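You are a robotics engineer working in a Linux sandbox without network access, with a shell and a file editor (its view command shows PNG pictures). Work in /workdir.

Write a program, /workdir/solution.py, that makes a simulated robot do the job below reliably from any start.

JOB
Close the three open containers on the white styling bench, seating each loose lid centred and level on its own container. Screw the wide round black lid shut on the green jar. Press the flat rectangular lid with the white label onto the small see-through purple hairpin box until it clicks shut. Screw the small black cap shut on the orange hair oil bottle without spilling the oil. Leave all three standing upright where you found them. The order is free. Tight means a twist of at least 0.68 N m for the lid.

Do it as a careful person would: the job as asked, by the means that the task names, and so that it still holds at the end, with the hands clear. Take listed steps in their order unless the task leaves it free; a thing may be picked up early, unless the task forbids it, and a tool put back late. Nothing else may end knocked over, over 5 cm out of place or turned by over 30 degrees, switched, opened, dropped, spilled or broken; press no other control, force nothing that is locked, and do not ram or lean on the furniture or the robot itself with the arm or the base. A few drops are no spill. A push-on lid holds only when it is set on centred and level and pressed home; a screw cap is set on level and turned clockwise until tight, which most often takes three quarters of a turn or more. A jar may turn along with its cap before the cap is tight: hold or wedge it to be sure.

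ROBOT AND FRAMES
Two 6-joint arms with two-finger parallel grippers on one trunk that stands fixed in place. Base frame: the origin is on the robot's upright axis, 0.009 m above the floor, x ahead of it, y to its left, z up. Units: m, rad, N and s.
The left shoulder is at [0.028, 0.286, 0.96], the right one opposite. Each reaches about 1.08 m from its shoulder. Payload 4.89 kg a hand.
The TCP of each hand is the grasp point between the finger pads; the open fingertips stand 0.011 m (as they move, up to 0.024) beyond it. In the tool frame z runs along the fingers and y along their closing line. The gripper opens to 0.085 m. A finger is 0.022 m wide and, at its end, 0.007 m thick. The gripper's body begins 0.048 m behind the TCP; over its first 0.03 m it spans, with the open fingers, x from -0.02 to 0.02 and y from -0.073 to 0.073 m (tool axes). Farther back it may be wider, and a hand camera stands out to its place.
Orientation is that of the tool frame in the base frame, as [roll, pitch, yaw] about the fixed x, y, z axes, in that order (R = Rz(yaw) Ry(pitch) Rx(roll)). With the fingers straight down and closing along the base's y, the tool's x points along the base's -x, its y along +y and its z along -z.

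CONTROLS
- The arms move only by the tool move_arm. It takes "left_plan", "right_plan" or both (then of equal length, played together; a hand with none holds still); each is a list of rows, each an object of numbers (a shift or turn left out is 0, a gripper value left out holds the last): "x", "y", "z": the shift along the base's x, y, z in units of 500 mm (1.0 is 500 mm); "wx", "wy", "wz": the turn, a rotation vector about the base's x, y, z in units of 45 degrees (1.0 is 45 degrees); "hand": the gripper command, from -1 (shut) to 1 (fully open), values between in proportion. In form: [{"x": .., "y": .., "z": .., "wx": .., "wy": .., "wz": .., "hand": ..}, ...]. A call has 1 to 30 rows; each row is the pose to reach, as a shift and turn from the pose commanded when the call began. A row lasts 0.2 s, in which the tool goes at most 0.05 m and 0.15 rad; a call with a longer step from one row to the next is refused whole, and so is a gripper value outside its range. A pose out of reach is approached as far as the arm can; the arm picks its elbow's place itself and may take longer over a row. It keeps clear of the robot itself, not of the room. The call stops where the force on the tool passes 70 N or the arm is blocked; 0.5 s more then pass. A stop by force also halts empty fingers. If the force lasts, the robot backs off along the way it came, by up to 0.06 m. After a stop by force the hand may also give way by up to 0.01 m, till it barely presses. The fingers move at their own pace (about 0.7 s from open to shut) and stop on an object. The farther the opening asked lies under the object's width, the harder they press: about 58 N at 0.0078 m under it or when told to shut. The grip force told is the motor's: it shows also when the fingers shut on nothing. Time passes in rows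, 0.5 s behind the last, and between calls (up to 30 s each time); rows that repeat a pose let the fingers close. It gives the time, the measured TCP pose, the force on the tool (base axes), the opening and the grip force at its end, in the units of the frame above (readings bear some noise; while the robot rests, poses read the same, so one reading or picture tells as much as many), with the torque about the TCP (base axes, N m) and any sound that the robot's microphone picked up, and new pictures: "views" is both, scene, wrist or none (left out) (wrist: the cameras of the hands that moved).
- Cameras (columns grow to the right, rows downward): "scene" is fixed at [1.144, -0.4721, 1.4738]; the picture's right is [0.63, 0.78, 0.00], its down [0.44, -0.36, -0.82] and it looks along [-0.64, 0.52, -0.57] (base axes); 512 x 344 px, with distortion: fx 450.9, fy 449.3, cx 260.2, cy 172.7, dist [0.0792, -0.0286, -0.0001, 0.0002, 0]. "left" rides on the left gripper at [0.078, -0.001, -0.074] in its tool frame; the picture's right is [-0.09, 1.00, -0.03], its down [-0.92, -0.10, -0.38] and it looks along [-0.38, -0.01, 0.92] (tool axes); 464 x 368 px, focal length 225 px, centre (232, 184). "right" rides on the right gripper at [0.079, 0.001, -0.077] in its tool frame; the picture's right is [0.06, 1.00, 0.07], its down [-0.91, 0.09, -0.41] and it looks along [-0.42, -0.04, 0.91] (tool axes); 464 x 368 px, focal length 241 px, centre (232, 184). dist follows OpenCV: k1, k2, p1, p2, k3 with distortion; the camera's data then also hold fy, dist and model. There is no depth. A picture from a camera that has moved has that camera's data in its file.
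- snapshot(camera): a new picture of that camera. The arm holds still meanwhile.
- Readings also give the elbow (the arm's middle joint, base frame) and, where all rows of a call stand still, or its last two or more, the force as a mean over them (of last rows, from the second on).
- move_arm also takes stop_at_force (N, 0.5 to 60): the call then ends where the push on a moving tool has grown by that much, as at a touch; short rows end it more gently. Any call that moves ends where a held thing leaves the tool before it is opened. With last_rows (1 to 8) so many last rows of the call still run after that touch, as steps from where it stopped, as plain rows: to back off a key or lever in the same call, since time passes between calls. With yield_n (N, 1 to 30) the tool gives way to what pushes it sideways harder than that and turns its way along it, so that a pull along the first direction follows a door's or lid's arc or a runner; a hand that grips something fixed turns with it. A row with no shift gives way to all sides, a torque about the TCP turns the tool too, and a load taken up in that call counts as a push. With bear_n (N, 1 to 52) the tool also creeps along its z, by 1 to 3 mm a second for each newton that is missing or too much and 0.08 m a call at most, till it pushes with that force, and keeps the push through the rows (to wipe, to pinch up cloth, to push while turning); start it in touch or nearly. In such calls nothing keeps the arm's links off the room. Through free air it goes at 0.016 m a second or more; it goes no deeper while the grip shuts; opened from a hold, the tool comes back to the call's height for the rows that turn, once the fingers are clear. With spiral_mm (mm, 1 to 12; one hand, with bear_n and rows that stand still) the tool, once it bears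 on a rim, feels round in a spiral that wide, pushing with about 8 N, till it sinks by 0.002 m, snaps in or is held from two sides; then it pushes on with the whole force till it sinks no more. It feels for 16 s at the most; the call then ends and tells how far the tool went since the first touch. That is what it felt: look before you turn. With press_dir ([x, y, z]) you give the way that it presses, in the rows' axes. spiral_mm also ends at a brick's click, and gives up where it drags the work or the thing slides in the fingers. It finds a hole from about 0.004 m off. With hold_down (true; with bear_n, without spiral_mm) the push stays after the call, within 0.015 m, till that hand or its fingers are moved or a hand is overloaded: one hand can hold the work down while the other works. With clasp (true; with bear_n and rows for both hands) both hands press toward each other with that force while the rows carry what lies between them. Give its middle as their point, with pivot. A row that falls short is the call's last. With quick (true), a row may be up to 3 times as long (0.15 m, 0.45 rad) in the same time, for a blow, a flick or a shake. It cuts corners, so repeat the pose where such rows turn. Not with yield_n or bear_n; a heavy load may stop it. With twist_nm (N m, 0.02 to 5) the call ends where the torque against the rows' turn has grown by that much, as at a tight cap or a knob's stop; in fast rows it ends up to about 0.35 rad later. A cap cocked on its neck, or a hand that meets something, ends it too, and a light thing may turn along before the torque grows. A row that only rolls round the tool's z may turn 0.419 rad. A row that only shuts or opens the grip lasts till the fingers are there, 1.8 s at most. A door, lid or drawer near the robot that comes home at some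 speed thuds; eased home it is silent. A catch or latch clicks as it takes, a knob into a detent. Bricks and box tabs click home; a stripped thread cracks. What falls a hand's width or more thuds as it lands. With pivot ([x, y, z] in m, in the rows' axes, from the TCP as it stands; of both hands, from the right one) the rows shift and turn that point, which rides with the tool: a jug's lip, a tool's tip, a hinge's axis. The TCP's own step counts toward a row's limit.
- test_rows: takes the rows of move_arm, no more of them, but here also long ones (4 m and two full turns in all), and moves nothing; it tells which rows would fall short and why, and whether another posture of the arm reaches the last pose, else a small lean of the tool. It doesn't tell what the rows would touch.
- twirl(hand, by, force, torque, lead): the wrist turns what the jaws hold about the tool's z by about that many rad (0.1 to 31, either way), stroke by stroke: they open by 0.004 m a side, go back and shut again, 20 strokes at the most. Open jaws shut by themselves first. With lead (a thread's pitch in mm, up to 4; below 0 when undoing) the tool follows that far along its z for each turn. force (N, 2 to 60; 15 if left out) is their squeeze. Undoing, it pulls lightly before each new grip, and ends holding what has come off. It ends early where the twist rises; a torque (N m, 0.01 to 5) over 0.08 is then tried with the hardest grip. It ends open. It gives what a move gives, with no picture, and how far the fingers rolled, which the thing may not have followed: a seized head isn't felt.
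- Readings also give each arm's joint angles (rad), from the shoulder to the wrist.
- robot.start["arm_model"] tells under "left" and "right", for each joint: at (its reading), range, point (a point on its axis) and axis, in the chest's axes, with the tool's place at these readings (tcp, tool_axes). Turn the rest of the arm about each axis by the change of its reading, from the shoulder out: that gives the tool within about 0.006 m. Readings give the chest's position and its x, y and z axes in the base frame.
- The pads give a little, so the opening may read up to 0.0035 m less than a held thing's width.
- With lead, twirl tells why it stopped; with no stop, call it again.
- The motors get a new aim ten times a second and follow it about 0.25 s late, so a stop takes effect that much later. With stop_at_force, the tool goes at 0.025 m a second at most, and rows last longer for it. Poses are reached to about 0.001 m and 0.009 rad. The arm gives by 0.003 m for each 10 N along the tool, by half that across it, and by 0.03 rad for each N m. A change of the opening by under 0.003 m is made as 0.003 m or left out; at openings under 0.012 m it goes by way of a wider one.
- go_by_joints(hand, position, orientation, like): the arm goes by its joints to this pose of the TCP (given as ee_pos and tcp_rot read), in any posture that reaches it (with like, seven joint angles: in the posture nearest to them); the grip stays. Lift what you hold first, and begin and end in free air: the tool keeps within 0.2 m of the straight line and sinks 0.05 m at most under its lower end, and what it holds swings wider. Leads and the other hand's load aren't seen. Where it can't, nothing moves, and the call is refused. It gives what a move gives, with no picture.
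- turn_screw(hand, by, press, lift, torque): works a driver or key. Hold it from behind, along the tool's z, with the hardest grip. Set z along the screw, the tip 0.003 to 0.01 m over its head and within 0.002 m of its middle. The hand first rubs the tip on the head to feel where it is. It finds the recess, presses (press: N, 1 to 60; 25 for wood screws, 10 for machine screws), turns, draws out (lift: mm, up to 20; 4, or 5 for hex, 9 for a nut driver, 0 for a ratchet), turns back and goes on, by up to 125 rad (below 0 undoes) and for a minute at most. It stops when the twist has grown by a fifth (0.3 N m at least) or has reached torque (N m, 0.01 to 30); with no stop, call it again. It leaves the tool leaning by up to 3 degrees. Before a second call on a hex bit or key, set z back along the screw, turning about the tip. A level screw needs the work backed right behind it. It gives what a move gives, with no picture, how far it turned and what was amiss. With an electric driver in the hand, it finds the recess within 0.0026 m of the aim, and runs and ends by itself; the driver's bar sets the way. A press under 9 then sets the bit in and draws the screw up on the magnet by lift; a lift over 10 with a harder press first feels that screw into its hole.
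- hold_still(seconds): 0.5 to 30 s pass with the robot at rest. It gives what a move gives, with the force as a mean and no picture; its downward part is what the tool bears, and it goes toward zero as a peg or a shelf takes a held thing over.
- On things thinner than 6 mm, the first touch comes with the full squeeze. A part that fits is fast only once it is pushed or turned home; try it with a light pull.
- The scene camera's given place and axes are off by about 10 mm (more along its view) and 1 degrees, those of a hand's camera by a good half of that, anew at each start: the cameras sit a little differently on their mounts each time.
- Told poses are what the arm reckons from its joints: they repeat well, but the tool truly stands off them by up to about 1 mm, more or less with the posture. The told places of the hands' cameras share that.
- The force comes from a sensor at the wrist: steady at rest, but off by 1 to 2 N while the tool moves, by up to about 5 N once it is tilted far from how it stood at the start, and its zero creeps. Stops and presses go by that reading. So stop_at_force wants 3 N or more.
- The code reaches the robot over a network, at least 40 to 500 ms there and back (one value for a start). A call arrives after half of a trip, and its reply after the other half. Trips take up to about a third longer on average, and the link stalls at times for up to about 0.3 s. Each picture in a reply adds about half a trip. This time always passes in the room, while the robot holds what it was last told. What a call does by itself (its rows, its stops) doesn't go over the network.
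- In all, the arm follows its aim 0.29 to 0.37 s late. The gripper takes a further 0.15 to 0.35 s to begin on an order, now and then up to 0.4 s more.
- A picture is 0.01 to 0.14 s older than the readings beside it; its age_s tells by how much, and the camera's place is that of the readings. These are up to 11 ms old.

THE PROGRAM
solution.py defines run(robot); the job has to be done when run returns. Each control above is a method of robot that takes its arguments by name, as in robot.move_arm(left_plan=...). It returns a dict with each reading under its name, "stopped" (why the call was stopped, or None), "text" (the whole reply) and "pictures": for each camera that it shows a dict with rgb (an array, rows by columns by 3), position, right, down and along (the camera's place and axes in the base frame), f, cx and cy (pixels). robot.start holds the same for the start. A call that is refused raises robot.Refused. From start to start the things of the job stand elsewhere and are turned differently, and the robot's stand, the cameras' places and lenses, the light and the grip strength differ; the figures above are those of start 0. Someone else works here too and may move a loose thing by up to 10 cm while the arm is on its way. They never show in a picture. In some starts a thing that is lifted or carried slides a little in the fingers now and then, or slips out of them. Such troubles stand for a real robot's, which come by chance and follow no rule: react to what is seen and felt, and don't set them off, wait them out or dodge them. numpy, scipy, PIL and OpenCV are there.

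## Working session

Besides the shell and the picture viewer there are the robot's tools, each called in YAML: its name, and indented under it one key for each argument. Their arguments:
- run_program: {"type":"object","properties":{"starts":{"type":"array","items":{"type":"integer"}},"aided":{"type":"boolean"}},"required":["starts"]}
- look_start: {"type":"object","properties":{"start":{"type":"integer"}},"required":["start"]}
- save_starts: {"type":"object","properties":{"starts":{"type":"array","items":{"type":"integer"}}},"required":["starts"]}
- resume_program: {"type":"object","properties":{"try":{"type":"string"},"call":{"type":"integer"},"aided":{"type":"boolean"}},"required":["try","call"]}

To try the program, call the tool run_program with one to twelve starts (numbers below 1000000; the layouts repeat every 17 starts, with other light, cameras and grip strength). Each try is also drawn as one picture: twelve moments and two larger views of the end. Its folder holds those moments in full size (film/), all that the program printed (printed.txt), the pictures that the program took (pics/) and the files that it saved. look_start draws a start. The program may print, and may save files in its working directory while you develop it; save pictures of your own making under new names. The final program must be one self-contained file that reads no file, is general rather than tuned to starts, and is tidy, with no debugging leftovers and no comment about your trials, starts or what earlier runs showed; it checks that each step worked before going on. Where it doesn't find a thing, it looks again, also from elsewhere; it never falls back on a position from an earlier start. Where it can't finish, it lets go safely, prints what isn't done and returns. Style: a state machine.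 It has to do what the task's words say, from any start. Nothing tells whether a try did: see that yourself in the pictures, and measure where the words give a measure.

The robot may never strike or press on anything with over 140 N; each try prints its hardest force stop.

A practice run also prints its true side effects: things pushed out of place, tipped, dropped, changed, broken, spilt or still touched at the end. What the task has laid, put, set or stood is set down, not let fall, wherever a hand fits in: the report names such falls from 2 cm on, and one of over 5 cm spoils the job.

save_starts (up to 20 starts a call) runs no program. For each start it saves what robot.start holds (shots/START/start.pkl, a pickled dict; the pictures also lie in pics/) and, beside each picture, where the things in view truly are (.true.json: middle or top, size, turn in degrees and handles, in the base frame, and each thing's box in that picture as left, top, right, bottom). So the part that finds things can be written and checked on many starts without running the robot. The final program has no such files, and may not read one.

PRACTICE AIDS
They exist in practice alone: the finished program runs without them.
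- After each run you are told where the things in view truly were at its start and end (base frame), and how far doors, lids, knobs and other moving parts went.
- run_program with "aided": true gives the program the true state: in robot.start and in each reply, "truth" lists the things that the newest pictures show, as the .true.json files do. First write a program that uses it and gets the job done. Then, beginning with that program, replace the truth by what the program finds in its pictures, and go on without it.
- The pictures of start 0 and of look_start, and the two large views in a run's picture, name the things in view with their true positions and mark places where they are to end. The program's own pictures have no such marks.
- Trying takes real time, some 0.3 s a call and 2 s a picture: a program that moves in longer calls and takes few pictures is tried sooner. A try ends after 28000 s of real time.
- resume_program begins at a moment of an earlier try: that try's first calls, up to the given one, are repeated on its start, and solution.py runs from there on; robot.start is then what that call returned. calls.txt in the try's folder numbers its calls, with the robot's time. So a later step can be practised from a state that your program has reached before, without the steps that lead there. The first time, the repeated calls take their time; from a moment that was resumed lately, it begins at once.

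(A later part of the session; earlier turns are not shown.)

run_program:
  starts: [204,205,206,207,208,209,210,211,212,213,214,215]

```text
start 204: the program ran to its end; ended at 649 s after 260 calls; force stops 0; side effects: none; picture: runs/033_start204/film.png
truly, at the start (base frame, m): hair clay jar middle [0.84, -0.009, 0.895], turned 30.0 degrees; hairpin box middle [0.685, -0.252, 0.888], turned -82.0 degrees; hair oil bottle middle [0.768, 0.126, 0.936], turned -57.0 degrees; hairpin middle [0.674, -0.253, 0.871], turned -87.0 degrees; hairpin middle [0.685, -0.252, 0.871], turned -83.0 degrees; hairpin middle [0.697, -0.25, 0.871], turned -79.0 degrees; lid middle [0.702, 0.268, 0.877], turned -88.0 degrees; hairpin box lid middle [0.747, -0.125, 0.87], turned -40.0 degrees; brush pot middle [0.812, 0.334, 0.937], turned -43.0 degrees; lid middle [0.736, 0.022, 0.874], turned -65.0 degrees
truly, at the end (base frame, m): hair clay jar middle [0.842, -0.008, 0.895], turned 15.0 degrees; hairpin box middle [0.684, -0.25, 0.888], turned -83.0 degrees; hair oil bottle middle [0.768, 0.126, 0.936], turned -72.0 degrees; hairpin box lid middle [0.684, -0.25, 0.914], turned -83.0 degrees; brush pot middle [0.812, 0.334, 0.937], turned -43.0 degrees; hairpin middle [0.671, -0.25, 0.871], turned -85.0 degrees; lid middle [0.768, 0.126, 0.999], turned -13.0 degrees
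truly, parts that move: purple clip jaw turns from 0 (shut) to 32 (open) degrees: -0 at the start, -0 to -0 on the way, -0 at the end; teal clip jaw turns from 0 (shut) to 32 (open) degrees: -0 at the start, -0 to -0 on the way, -0 at the end; teal straightener arm turns from -6 (shut) to 0 (open) degrees: -6 at the start, -6 to -6 on the way, -6 at the end; curling tong lever turns from 0 (shut) to 22 (open) degrees: -0 at the start, -0 to -0 on the way, -0 at the end; teal straightener switch turns from -10 (shut) to 10 (open) degrees: -10 at the start, -10 to -10 on the way, -10 at the end; curling tong switch turns from -10 (shut) to 10 (open) degrees: -10 at the start, -10 to -10 on the way, -10 at the end; orange clip jaw turns from 0 (shut) to 32 (open) degrees: -0 at the start, -0 to -0 on the way, -0 at the end; roller drawer slides from 0 (shut) to 403 (open) mm: 0 at the start, 0 to 0 on the way, 0 at the end
The jar lid is tightened with 1.22 N m.
The cap is tightened with 1.00 N m.
All three are closed and in their places.

start 205: the program ran to its end; ended at 684 s after 251 calls; force stops 0; side effects: none; picture: runs/033_start205/film.png
truly, at the start (base frame, m): hair clay jar middle [0.87, -0.141, 0.824], turned 46.0 degrees; hairpin box middle [0.889, -0.484, 0.818], turned -84.0 degrees; hair oil bottle middle [0.757, 0.154, 0.861], turned -103.0 degrees; lid middle [0.733, 0.244, 0.808], turned -104.0 degrees; brush pot middle [0.718, -0.517, 0.871], turned 78.0 degrees; lid middle [0.721, -0.017, 0.805], turned -90.0 degrees; hairpin box lid middle [0.733, -0.129, 0.801], turned -135.0 degrees
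truly, at the end (base frame, m): hair clay jar middle [0.87, -0.142, 0.824], turned 42.0 degrees; hairpin box middle [0.891, -0.485, 0.818], turned -84.0 degrees; hair oil bottle middle [0.758, 0.155, 0.861], turned -110.0 degrees; brush pot middle [0.718, -0.517, 0.871], turned 78.0 degrees; hairpin box lid middle [0.891, -0.485, 0.841], turned -84.0 degrees; lid middle [0.758, 0.155, 0.918], turned -20.0 degrees
truly, parts that move: teal straightener arm turns from -6 (shut) to 0 (open) degrees: -6 at the start, -6 to -6 on the way, -6 at the end; teal straightener switch turns from -10 (shut) to 10 (open) degrees: -10 at the start, -10 to -10 on the way, -10 at the end; curling tong lever turns from 0 (shut) to 22 (open) degrees: -0 at the start, -0 to -0 on the way, -0 at the end; curling tong switch turns from -10 (shut) to 10 (open) degrees: -10 at the start, -10 to -10 on the way, -10 at the end; brush drawer slides from 0 (shut) to 407 (open) mm: 0 at the start, 0 to 0 on the way, 0 at the end; teal clip jaw turns from 0 (shut) to 32 (open) degrees: -0 at the start, -0 to -0 on the way, -0 at the end; purple clip jaw turns from 0 (shut) to 32 (open) degrees: -0 at the start, -0 to -0 on the way, -0 at the end; orange clip jaw turns from 0 (shut) to 32 (open) degrees: -0 at the start, -0 to -0 on the way, -0 at the end
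The jar lid is tightened with 1.31 N m.
The cap is tightened with 0.93 N m.
All three are closed and in their places.

start 206: the program ran to its end; ended at 573 s after 259 calls; force stops 0; side effects: none; picture: runs/033_start206/film.png
truly, at the start (base frame, m): hair clay jar middle [0.886, 0.112, 0.848], turned -63.0 degrees; hairpin box middle [0.857, -0.145, 0.842], turned 93.0 degrees; hair oil bottle middle [0.809, 0.225, 0.887], turned 119.0 degrees; lid middle [0.78, 0.333, 0.831], turned -71.0 degrees; lid middle [0.776, 0.087, 0.829], turned -85.0 degrees
truly, at the end (base frame, m): hair clay jar middle [0.886, 0.113, 0.848], turned -74.0 degrees; hairpin box middle [0.857, -0.145, 0.842], turned 93.0 degrees; hair oil bottle middle [0.809, 0.225, 0.887], turned 111.0 degrees; brush pot middle [0.824, -0.381, 0.892], turned -49.0 degrees; lid middle [0.809, 0.225, 0.945], turned 10.0 degrees
truly, parts that move: teal straightener arm turns from -6 (shut) to 0 (open) degrees: -6 at the start, -6 to -6 on the way, -6 at the end; curling tong lever turns from 0 (shut) to 22 (open) degrees: -0 at the start, -0 to -0 on the way, -0 at the end; teal straightener switch turns from -10 (shut) to 10 (open) degrees: -10 at the start, -10 to -10 on the way, -10 at the end; brush drawer slides from 0 (shut) to 361 (open) mm: 0 at the start, 0 to 0 on the way, 0 at the end; teal clip jaw turns from 0 (shut) to 32 (open) degrees: -0 at the start, -0 to -0 on the way, -0 at the end; purple clip jaw turns from 0 (shut) to 32 (open) degrees: -0 at the start, -0 to -0 on the way, -0 at the end; orange clip jaw turns from 0 (shut) to 32 (open) degrees: -0 at the start, -0 to -0 on the way, -0 at the end; roller drawer slides from 0 (shut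) to 361 (open) mm: 0 at the start, 0 to 0 on the way, 0 at the end
The jar lid is tightened with 1.32 N m.
The cap is tightened with 0.93 N m.
All three are closed and in their places.

start 207: the program ran to its end; ended at 575 s after 249 calls; force stops 0; side effects: none; picture: runs/033_start207/film.png
truly, at the start (base frame, m): hair clay jar middle [0.872, -0.263, 0.816], turned -86.0 degrees; hairpin box middle [0.892, -0.437, 0.81], turned 106.0 degrees; hair oil bottle middle [0.907, -0.093, 0.853], turned 2.0 degrees; hairpin box lid middle [0.753, -0.299, 0.793], turned -125.0 degrees
truly, at the end (base frame, m): hair clay jar middle [0.872, -0.263, 0.816], turned -94.0 degrees; hairpin box middle [0.893, -0.438, 0.81], turned 106.0 degrees; hair oil bottle middle [0.907, -0.093, 0.853], turned -20.0 degrees; hairpin box lid middle [0.893, -0.438, 0.833], turned -73.0 degrees
truly, parts that move: teal straightener switch turns from -10 (shut) to 10 (open) degrees: -10 at the start, -10 to -10 on the way, -10 at the end; teal straightener arm turns from -6 (shut) to 0 (open) degrees: -6 at the start, -6 to -6 on the way, -6 at the end; curling tong switch turns from -10 (shut) to 10 (open) degrees: -10 at the start, -10 to -10 on the way, -10 at the end; curling tong lever turns from 0 (shut) to 22 (open) degrees: -0 at the start, -0 to -0 on the way, -0 at the end; brush drawer slides from 0 (shut) to 365 (open) mm: 0 at the start, 0 to 0 on the way, 0 at the end; purple clip jaw turns from 0 (shut) to 32 (open) degrees: -0 at the start, -0 to -0 on the way, -0 at the end; orange clip jaw turns from 0 (shut) to 32 (open) degrees: -0 at the start, -0 to -0 on the way, -0 at the end; teal clip jaw turns from 0 (shut) to 32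 (open) degrees: -0 at the start, -0 to -0 on the way, -0 at the end
The jar lid is tightened with 1.23 N m.
The cap is tightened with 1.13 N m.
All three are closed and in their places.

start 208: the program ran to its end; ended at 623 s after 268 calls; force stops 0; side effects: none; picture: runs/033_start208/film.png
truly, at the start (base frame, m): hair clay jar middle [0.877, -0.011, 0.945], turned -177.0 degrees; hairpin box middle [0.85, -0.232, 0.937], turned 162.0 degrees; hair oil bottle middle [0.757, -0.062, 0.987], turned -86.0 degrees; hairpin box lid middle [0.742, -0.175, 0.918], turned -101.0 degrees; brush pot middle [0.81, -0.412, 0.992], turned 34.0 degrees
truly, at the end (base frame, m): hair clay jar middle [0.879, -0.013, 0.945], turned 176.0 degrees; hairpin box middle [0.85, -0.232, 0.937], turned 162.0 degrees; hair oil bottle middle [0.757, -0.063, 0.987], turned -89.0 degrees; brush pot middle [0.81, -0.412, 0.992], turned 34.0 degrees
truly, parts that move: purple clip jaw turns from 0 (shut) to 32 (open) degrees: -0 at the start, -0 to -0 on the way, -0 at the end; teal clip jaw turns from 0 (shut) to 32 (open) degrees: -0 at the start, -0 to -0 on the way, -0 at the end; teal straightener arm turns from -6 (shut) to 0 (open) degrees: -6 at the start, -6 to -6 on the way, -6 at the end; teal straightener switch turns from -10 (shut) to 10 (open) degrees: -10 at the start, -10 to -10 on the way, -10 at the end; curling tong lever turns from 0 (shut) to 22 (open) degrees: -0 at the start, -0 to -0 on the way, -0 at the end; curling tong switch turns from -10 (shut) to 10 (open) degrees: -10 at the start, -10 to -10 on the way, -10 at the end; brush drawer slides from 0 (shut) to 401 (open) mm: 0 at the start, 0 to 0 on the way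, 0 at the end; orange clip jaw turns from 0 (shut) to 32 (open) degrees: -0 at the start, -0 to -0 on the way, -0 at the end
The jar lid is tightened with 1.23 N m.
The cap is tightened with 0.96 N m.
All three are closed and in their places.

start 209: the program ran to its end; ended at 701 s after 262 calls; force stops 0; side effects: none; picture: runs/033_start209/film.png
truly, at the start (base frame, m): hair clay jar middle [0.863, -0.138, 0.716], turned 94.0 degrees; hairpin box middle [0.846, -0.332, 0.71], turned 139.0 degrees; hair oil bottle middle [0.833, 0.007, 0.748], turned 1.0 degrees; lid middle [0.75, 0.124, 0.702], turned -69.0 degrees; brush pot middle [0.856, 0.16, 0.751], turned 112.0 degrees; hairpin middle [0.84, -0.34, 0.697], turned 142.0 degrees; hairpin middle [0.846, -0.332, 0.697], turned 138.0 degrees; hairpin middle [0.853, -0.324, 0.697], turned 134.0 degrees; hairpin box lid middle [0.751, -0.21, 0.696], turned -58.0 degrees; lid middle [0.77, -0.08, 0.699], turned -57.0 degrees; hair roller middle [0.977, -0.41, 0.712], turned 128.0 degrees
truly, at the end (base frame, m): hair clay jar middle [0.863, -0.138, 0.716], turned 88.0 degrees; hairpin box middle [0.846, -0.331, 0.71], turned 139.0 degrees; hair oil bottle middle [0.832, 0.005, 0.748], turned -15.0 degrees; hairpin box lid middle [0.846, -0.331, 0.731], turned -41.0 degrees; hairpin middle [0.84, -0.339, 0.697], turned 142.0 degrees; hairpin middle [0.846, -0.332, 0.697], turned 138.0 degrees; hairpin middle [0.853, -0.324, 0.697], turned 134.0 degrees
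truly, parts that move: teal straightener switch turns from -10 (shut) to 10 (open) degrees: -10 at the start, -10 to -10 on the way, -10 at the end; teal straightener arm turns from -6 (shut) to 0 (open) degrees: -6 at the start, -6 to -6 on the way, -6 at the end; curling tong switch turns from -10 (shut) to 10 (open) degrees: -10 at the start, -10 to -10 on the way, -10 at the end; curling tong lever turns from 0 (shut) to 22 (open) degrees: -0 at the start, -0 to -0 on the way, -0 at the end; brush drawer slides from 0 (shut) to 354 (open) mm: 0 at the start, 0 to 0 on the way, 0 at the end; red dryer heat switch turns from -10 (shut) to 10 (open) degrees: -10 at the start, -10 to -10 on the way, -10 at the end; red dryer power switch turns from -10 (shut) to 10 (open) degrees: -10 at the start, -10 to -10 on the way, -10 at the end; teal clip jaw turns from 0 (shut) to 32 (open) degrees: -0 at the start, -0 to -0 on the way, -0 at the end
The jar lid is tightened with 1.30 N m.
The cap is tightened with 0.97 N m.
All three are closed and in their places.

start 210: the program ran to its end; ended at 612 s after 255 calls; force stops 0; side effects: none; picture: runs/033_start210/film.png
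truly, at the start (base frame, m): hair clay jar middle [0.851, -0.285, 0.818], turned -158.0 degrees; hairpin box middle [0.78, -0.436, 0.812], turned -65.0 degrees; hair oil bottle middle [0.887, -0.054, 0.856], turned -61.0 degrees; hairpin middle [0.771, -0.44, 0.797], turned -70.0 degrees; hairpin middle [0.781, -0.436, 0.797], turned -66.0 degrees; hairpin box lid middle [0.766, -0.252, 0.795], turned -111.0 degrees; lid middle [0.769, 0.056, 0.802], turned -134.0 degrees; lid middle [0.729, -0.032, 0.799], turned -48.0 degrees
truly, at the end (base frame, m): hair clay jar middle [0.851, -0.286, 0.818], turned -170.0 degrees; hairpin box middle [0.781, -0.436, 0.812], turned -65.0 degrees; hair oil bottle middle [0.888, -0.054, 0.856], turned -74.0 degrees; hairpin box lid middle [0.781, -0.436, 0.835], turned -65.0 degrees; lid middle [0.851, -0.286, 0.841], turned 27.0 degrees; hair roller middle [0.89, -0.561, 0.811], turned 91.0 degrees
truly, parts that move: teal straightener switch turns from -10 (shut) to 10 (open) degrees: -10 at the start, -10 to -10 on the way, -10 at the end; teal straightener arm turns from -6 (shut) to 0 (open) degrees: -6 at the start, -6 to -6 on the way, -6 at the end; curling tong switch turns from -10 (shut) to 10 (open) degrees: -10 at the start, -10 to -10 on the way, -10 at the end; curling tong lever turns from 0 (shut) to 22 (open) degrees: -0 at the start, -0 to -0 on the way, -0 at the end; brush drawer slides from 0 (shut) to 370 (open) mm: 0 at the start, 0 to 0 on the way, 0 at the end; purple clip jaw turns from 0 (shut) to 32 (open) degrees: -0 at the start, -0 to -0 on the way, -0 at the end; orange clip jaw turns from 0 (shut) to 32 (open) degrees: -0 at the start, -0 to -0 on the way, -0 at the end; teal clip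 jaw turns from 0 (shut) to 32 (open) degrees: -0 at the start, -0 to -0 on the way, -0 at the end
The jar lid is tightened with 1.43 N m.
The cap is tightened with 0.92 N m.
All three are closed and in their places.

start 211: the program ran to its end; ended at 596 s after 248 calls; force stops 0; side effects: none; picture: runs/033_start211/film.png
truly, at the start (base frame, m): hair clay jar middle [0.861, -0.101, 0.767], turned -72.0 degrees; hairpin box middle [0.721, -0.388, 0.761], turned -50.0 degrees; hair oil bottle middle [0.72, 0.077, 0.801], turned 80.0 degrees; hairpin middle [0.713, -0.395, 0.747], turned -55.0 degrees; hairpin middle [0.721, -0.388, 0.747], turned -51.0 degrees; hairpin middle [0.729, -0.381, 0.747], turned -47.0 degrees; hairpin box lid middle [0.784, -0.262, 0.745], turned -74.0 degrees; brush pot middle [0.75, -0.627, 0.809], turned 116.0 degrees; lid middle [0.766, -0.033, 0.749], turned -107.0 degrees
truly, at the end (base frame, m): hair clay jar middle [0.86, -0.1, 0.767], turned -84.0 degrees; hairpin box middle [0.721, -0.388, 0.761], turned -50.0 degrees; hair oil bottle middle [0.719, 0.076, 0.801], turned 69.0 degrees; hairpin box lid middle [0.721, -0.388, 0.783], turned -50.0 degrees; brush pot middle [0.75, -0.627, 0.809], turned 116.0 degrees
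truly, parts that move: teal straightener switch turns from -10 (shut) to 10 (open) degrees: -10 at the start, -10 to -10 on the way, -10 at the end; teal straightener arm turns from -6 (shut) to 0 (open) degrees: -6 at the start, -6 to -6 on the way, -6 at the end; curling tong switch turns from -10 (shut) to 10 (open) degrees: -10 at the start, -10 to -10 on the way, -10 at the end; curling tong lever turns from 0 (shut) to 22 (open) degrees: -0 at the start, -0 to -0 on the way, -0 at the end; brush drawer slides from 0 (shut) to 368 (open) mm: 0 at the start, 0 to 0 on the way, 0 at the end; purple clip jaw turns from 0 (shut) to 32 (open) degrees: -0 at the start, -0 to -0 on the way, -0 at the end; teal clip jaw turns from 0 (shut) to 32 (open) degrees: -0 at the start, -0 to -0 on the way, -0 at the end; orange clip jaw turns from 0 (shut) to 32 (open) degrees: -0 at the start, -0 to -0 on the way, -0 at the end
Setback: the right hand was stopped: stopped in row 6 (right hand): the held thing left the tool; the commanded pose is now the measured one
The jar lid is tightened with 1.34 N m.
The cap is tightened with 1.04 N m.
All three are closed and in their places.

start 212: the program ran to its end; ended at 592 s after 265 calls; force stops 0; side effects: none; picture: runs/033_start212/film.png
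truly, at the start (base frame, m): hair clay jar middle [0.882, -0.021, 0.859], turned 144.0 degrees; hairpin box middle [0.839, -0.193, 0.852], turned -153.0 degrees; hair oil bottle middle [0.822, 0.233, 0.897], turned 145.0 degrees; lid middle [0.777, 0.335, 0.842], turned -28.0 degrees
truly, at the end (base frame, m): hair clay jar middle [0.883, -0.02, 0.859], turned 133.0 degrees; hairpin box middle [0.84, -0.193, 0.852], turned -153.0 degrees; hair oil bottle middle [0.822, 0.233, 0.897], turned 137.0 degrees; lid middle [0.822, 0.233, 0.956], turned 55.0 degrees
truly, parts that move: teal straightener arm turns from -6 (shut) to 0 (open) degrees: -6 at the start, -6 to -6 on the way, -6 at the end; curling tong lever turns from 0 (shut) to 22 (open) degrees: -0 at the start, -0 to -0 on the way, -0 at the end; teal straightener switch turns from -10 (shut) to 10 (open) degrees: -10 at the start, -10 to -10 on the way, -10 at the end; teal clip jaw turns from 0 (shut) to 32 (open) degrees: -0 at the start, -0 to -0 on the way, -0 at the end; purple clip jaw turns from 0 (shut) to 32 (open) degrees: -0 at the start, -0 to -0 on the way, -0 at the end; roller drawer slides from 0 (shut) to 405 (open) mm: 0 at the start, 0 to 0 on the way, 0 at the end; orange clip jaw turns from 0 (shut) to 32 (open) degrees: -0 at the start, -0 to -0 on the way, -0 at the end
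The jar lid is tightened with 1.29 N m.
The cap is tightened with 0.94 N m.
All three are closed and in their places.

start 213: the program ran to its end; ended at 628 s after 257 calls; force stops 0; side effects: none; picture: runs/033_start213/film.png
truly, at the start (base frame, m): hair clay jar middle [0.861, -0.145, 0.921], turned 162.0 degrees; hairpin box middle [0.667, -0.325, 0.914], turned -43.0 degrees; hair oil bottle middle [0.878, 0.306, 0.963], turned -19.0 degrees; lid middle [0.688, 0.194, 0.903], turned -96.0 degrees; hairpin middle [0.66, -0.333, 0.898], turned -48.0 degrees; hairpin middle [0.668, -0.325, 0.898], turned -44.0 degrees; hairpin middle [0.676, -0.316, 0.898], turned -40.0 degrees; hairpin box lid middle [0.699, -0.222, 0.896], turned -109.0 degrees; lid middle [0.759, -0.04, 0.9], turned -99.0 degrees
truly, at the end (base frame, m): hair clay jar middle [0.861, -0.145, 0.921], turned 161.0 degrees; hairpin box middle [0.667, -0.325, 0.914], turned -43.0 degrees; hair oil bottle middle [0.877, 0.306, 0.963], turned -20.0 degrees; hairpin box lid middle [0.667, -0.325, 0.941], turned 138.0 degrees; lid middle [0.877, 0.306, 1.026], turned -8.0 degrees
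truly, parts that move: purple clip jaw turns from 0 (shut) to 32 (open) degrees: -0 at the start, -0 to -0 on the way, -0 at the end; teal clip jaw turns from 0 (shut) to 32 (open) degrees: -0 at the start, -0 to -0 on the way, -0 at the end; teal straightener arm turns from -6 (shut) to 0 (open) degrees: -6 at the start, -6 to -6 on the way, -6 at the end; curling tong lever turns from 0 (shut) to 22 (open) degrees: -0 at the start, -0 to -0 on the way, -0 at the end; teal straightener switch turns from -10 (shut) to 10 (open) degrees: -10 at the start, -10 to -10 on the way, -10 at the end; curling tong switch turns from -10 (shut) to 10 (open) degrees: -10 at the start, -10 to -10 on the way, -10 at the end; brush drawer slides from 0 (shut) to 405 (open) mm: 0 at the start, 0 to 0 on the way, 0 at the end; orange clip jaw turns from 0 (shut) to 32 (open) degrees: -0 at the start, -0 to -0 on the way, -0 at the end
The jar lid is tightened with 1.41 N m.
The cap is tightened with 0.94 N m.
All three are closed and in their places.

start 214: the program ran to its end; ended at 581 s after 253 calls; force stops 0; side effects: none; picture: runs/033_start214/film.png
truly, at the start (base frame, m): hair clay jar middle [0.835, -0.058, 0.829], turned 149.0 degrees; hairpin box middle [0.782, -0.31, 0.823], turned 62.0 degrees; hair oil bottle middle [0.855, 0.156, 0.866], turned 50.0 degrees; lid middle [0.769, 0.3, 0.813], turned -96.0 degrees; hairpin box lid middle [0.748, -0.177, 0.806], turned -145.0 degrees; lid middle [0.764, 0.055, 0.81], turned -129.0 degrees
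truly, at the end (base frame, m): hair clay jar middle [0.836, -0.058, 0.829], turned 134.0 degrees; hairpin box middle [0.783, -0.31, 0.823], turned 62.0 degrees; hair oil bottle middle [0.854, 0.156, 0.866], turned 27.0 degrees; hairpin box lid middle [0.783, -0.31, 0.846], turned -119.0 degrees
truly, parts that move: teal straightener arm turns from -6 (shut) to 0 (open) degrees: -6 at the start, -6 to -6 on the way, -6 at the end; curling tong lever turns from 0 (shut) to 22 (open) degrees: -0 at the start, -0 to -0 on the way, -0 at the end; teal straightener switch turns from -10 (shut) to 10 (open) degrees: -10 at the start, -10 to -10 on the way, -10 at the end; brush drawer slides from 0 (shut) to 402 (open) mm: 0 at the start, 0 to 0 on the way, 0 at the end; curling tong switch turns from -10 (shut) to 10 (open) degrees: -10 at the start, -10 to -10 on the way, -10 at the end; teal clip jaw turns from 0 (shut) to 32 (open) degrees: -0 at the start, -0 to -0 on the way, -0 at the end; purple clip jaw turns from 0 (shut) to 32 (open) degrees: -0 at the start, -0 to -0 on the way, -0 at the end; orange clip jaw turns from 0 (shut) to 32 (open) degrees: -0 at the start, -0 to -0 on the way, -0 at the end
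The jar lid is tightened with 1.28 N m.
The cap is tightened with 0.72 N m.
All three are closed and in their places.

start 215: the program ran to its end; ended at 1614 s after 575 calls; force stops 0; side effects: none; picture: runs/033_start215/film.png
truly, at the start (base frame, m): hair clay jar middle [0.891, -0.06, 0.813], turned -149.0 degrees; hairpin box middle [0.859, -0.252, 0.807], turned 79.0 degrees; hair oil bottle middle [0.904, 0.05, 0.85], turned -96.0 degrees; hairpin box lid middle [0.749, -0.242, 0.791], turned -124.0 degrees; lid middle [0.761, -0.095, 0.795], turned -87.0 degrees; hairpin middle [0.847, -0.249, 0.792], turned 82.0 degrees; hairpin middle [0.858, -0.252, 0.792], turned 78.0 degrees; brush pot middle [0.758, 0.041, 0.859], turned 64.0 degrees; hairpin middle [0.87, -0.254, 0.792], turned 74.0 degrees; lid middle [0.762, 0.165, 0.797], turned -78.0 degrees
truly, at the end (base frame, m): hair clay jar middle [0.892, -0.06, 0.813], turned -166.0 degrees; hairpin box middle [0.86, -0.252, 0.807], turned 78.0 degrees; hair oil bottle middle [0.904, 0.051, 0.85], turned -108.0 degrees; hairpin box lid middle [0.786, 0.297, 0.791], turned 0.0 degrees
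truly, parts that move: teal straightener arm turns from -6 (shut) to 0 (open) degrees: -6 at the start, -6 to -6 on the way, -6 at the end; teal straightener switch turns from -10 (shut) to 10 (open) degrees: -10 at the start, -10 to -10 on the way, -10 at the end; curling tong lever turns from 0 (shut) to 22 (open) degrees: -0 at the start, -0 to -0 on the way, -0 at the end; curling tong switch turns from -10 (shut) to 10 (open) degrees: -10 at the start, -10 to -10 on the way, -10 at the end; brush drawer slides from 0 (shut) to 394 (open) mm: 0 at the start, 0 to 0 on the way, 0 at the end; purple clip jaw turns from 0 (shut) to 32 (open) degrees: -0 at the start, -0 to -0 on the way, -0 at the end; orange clip jaw turns from 0 (shut) to 32 (open) degrees: -0 at the start, -0 to -0 on the way, -0 at the end; teal clip jaw turns from 0 (shut) to 32 (open) degrees: -0 at the start, -0 to -0 on the way, -0 at the end
Setback: the right hand was stopped: stopped in row 10 (right hand): the held thing left the tool; the commanded pose is now the measured one
Setback: the box lid cannot be taken from where it lies to the box
Setback: the left hand was stopped: stopped in row 9 (left hand): the held thing left the tool; the commanded pose is now the measured one
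Setback: the box lid cannot be taken from where it lies to the box
The jar lid is tightened with 1.27 N m.
The cap is tightened with 0.96 N m.
Setback: the box lid cannot be taken from where it lies to the box
Setback: the box lid cannot be taken from where it lies to the box
Setback: the box lid cannot be taken from where it lies to the box
Setback: the box lid cannot be taken from where it lies to the box
Setback: the box lid cannot be taken from where it lies to the box
Setback: the box lid cannot be taken from where it lies to the box
Setback: the box lid cannot be taken from where it lies to the box
Setback: the box lid cannot be taken from where it lies to the box
Not done: the box is not closed.
```

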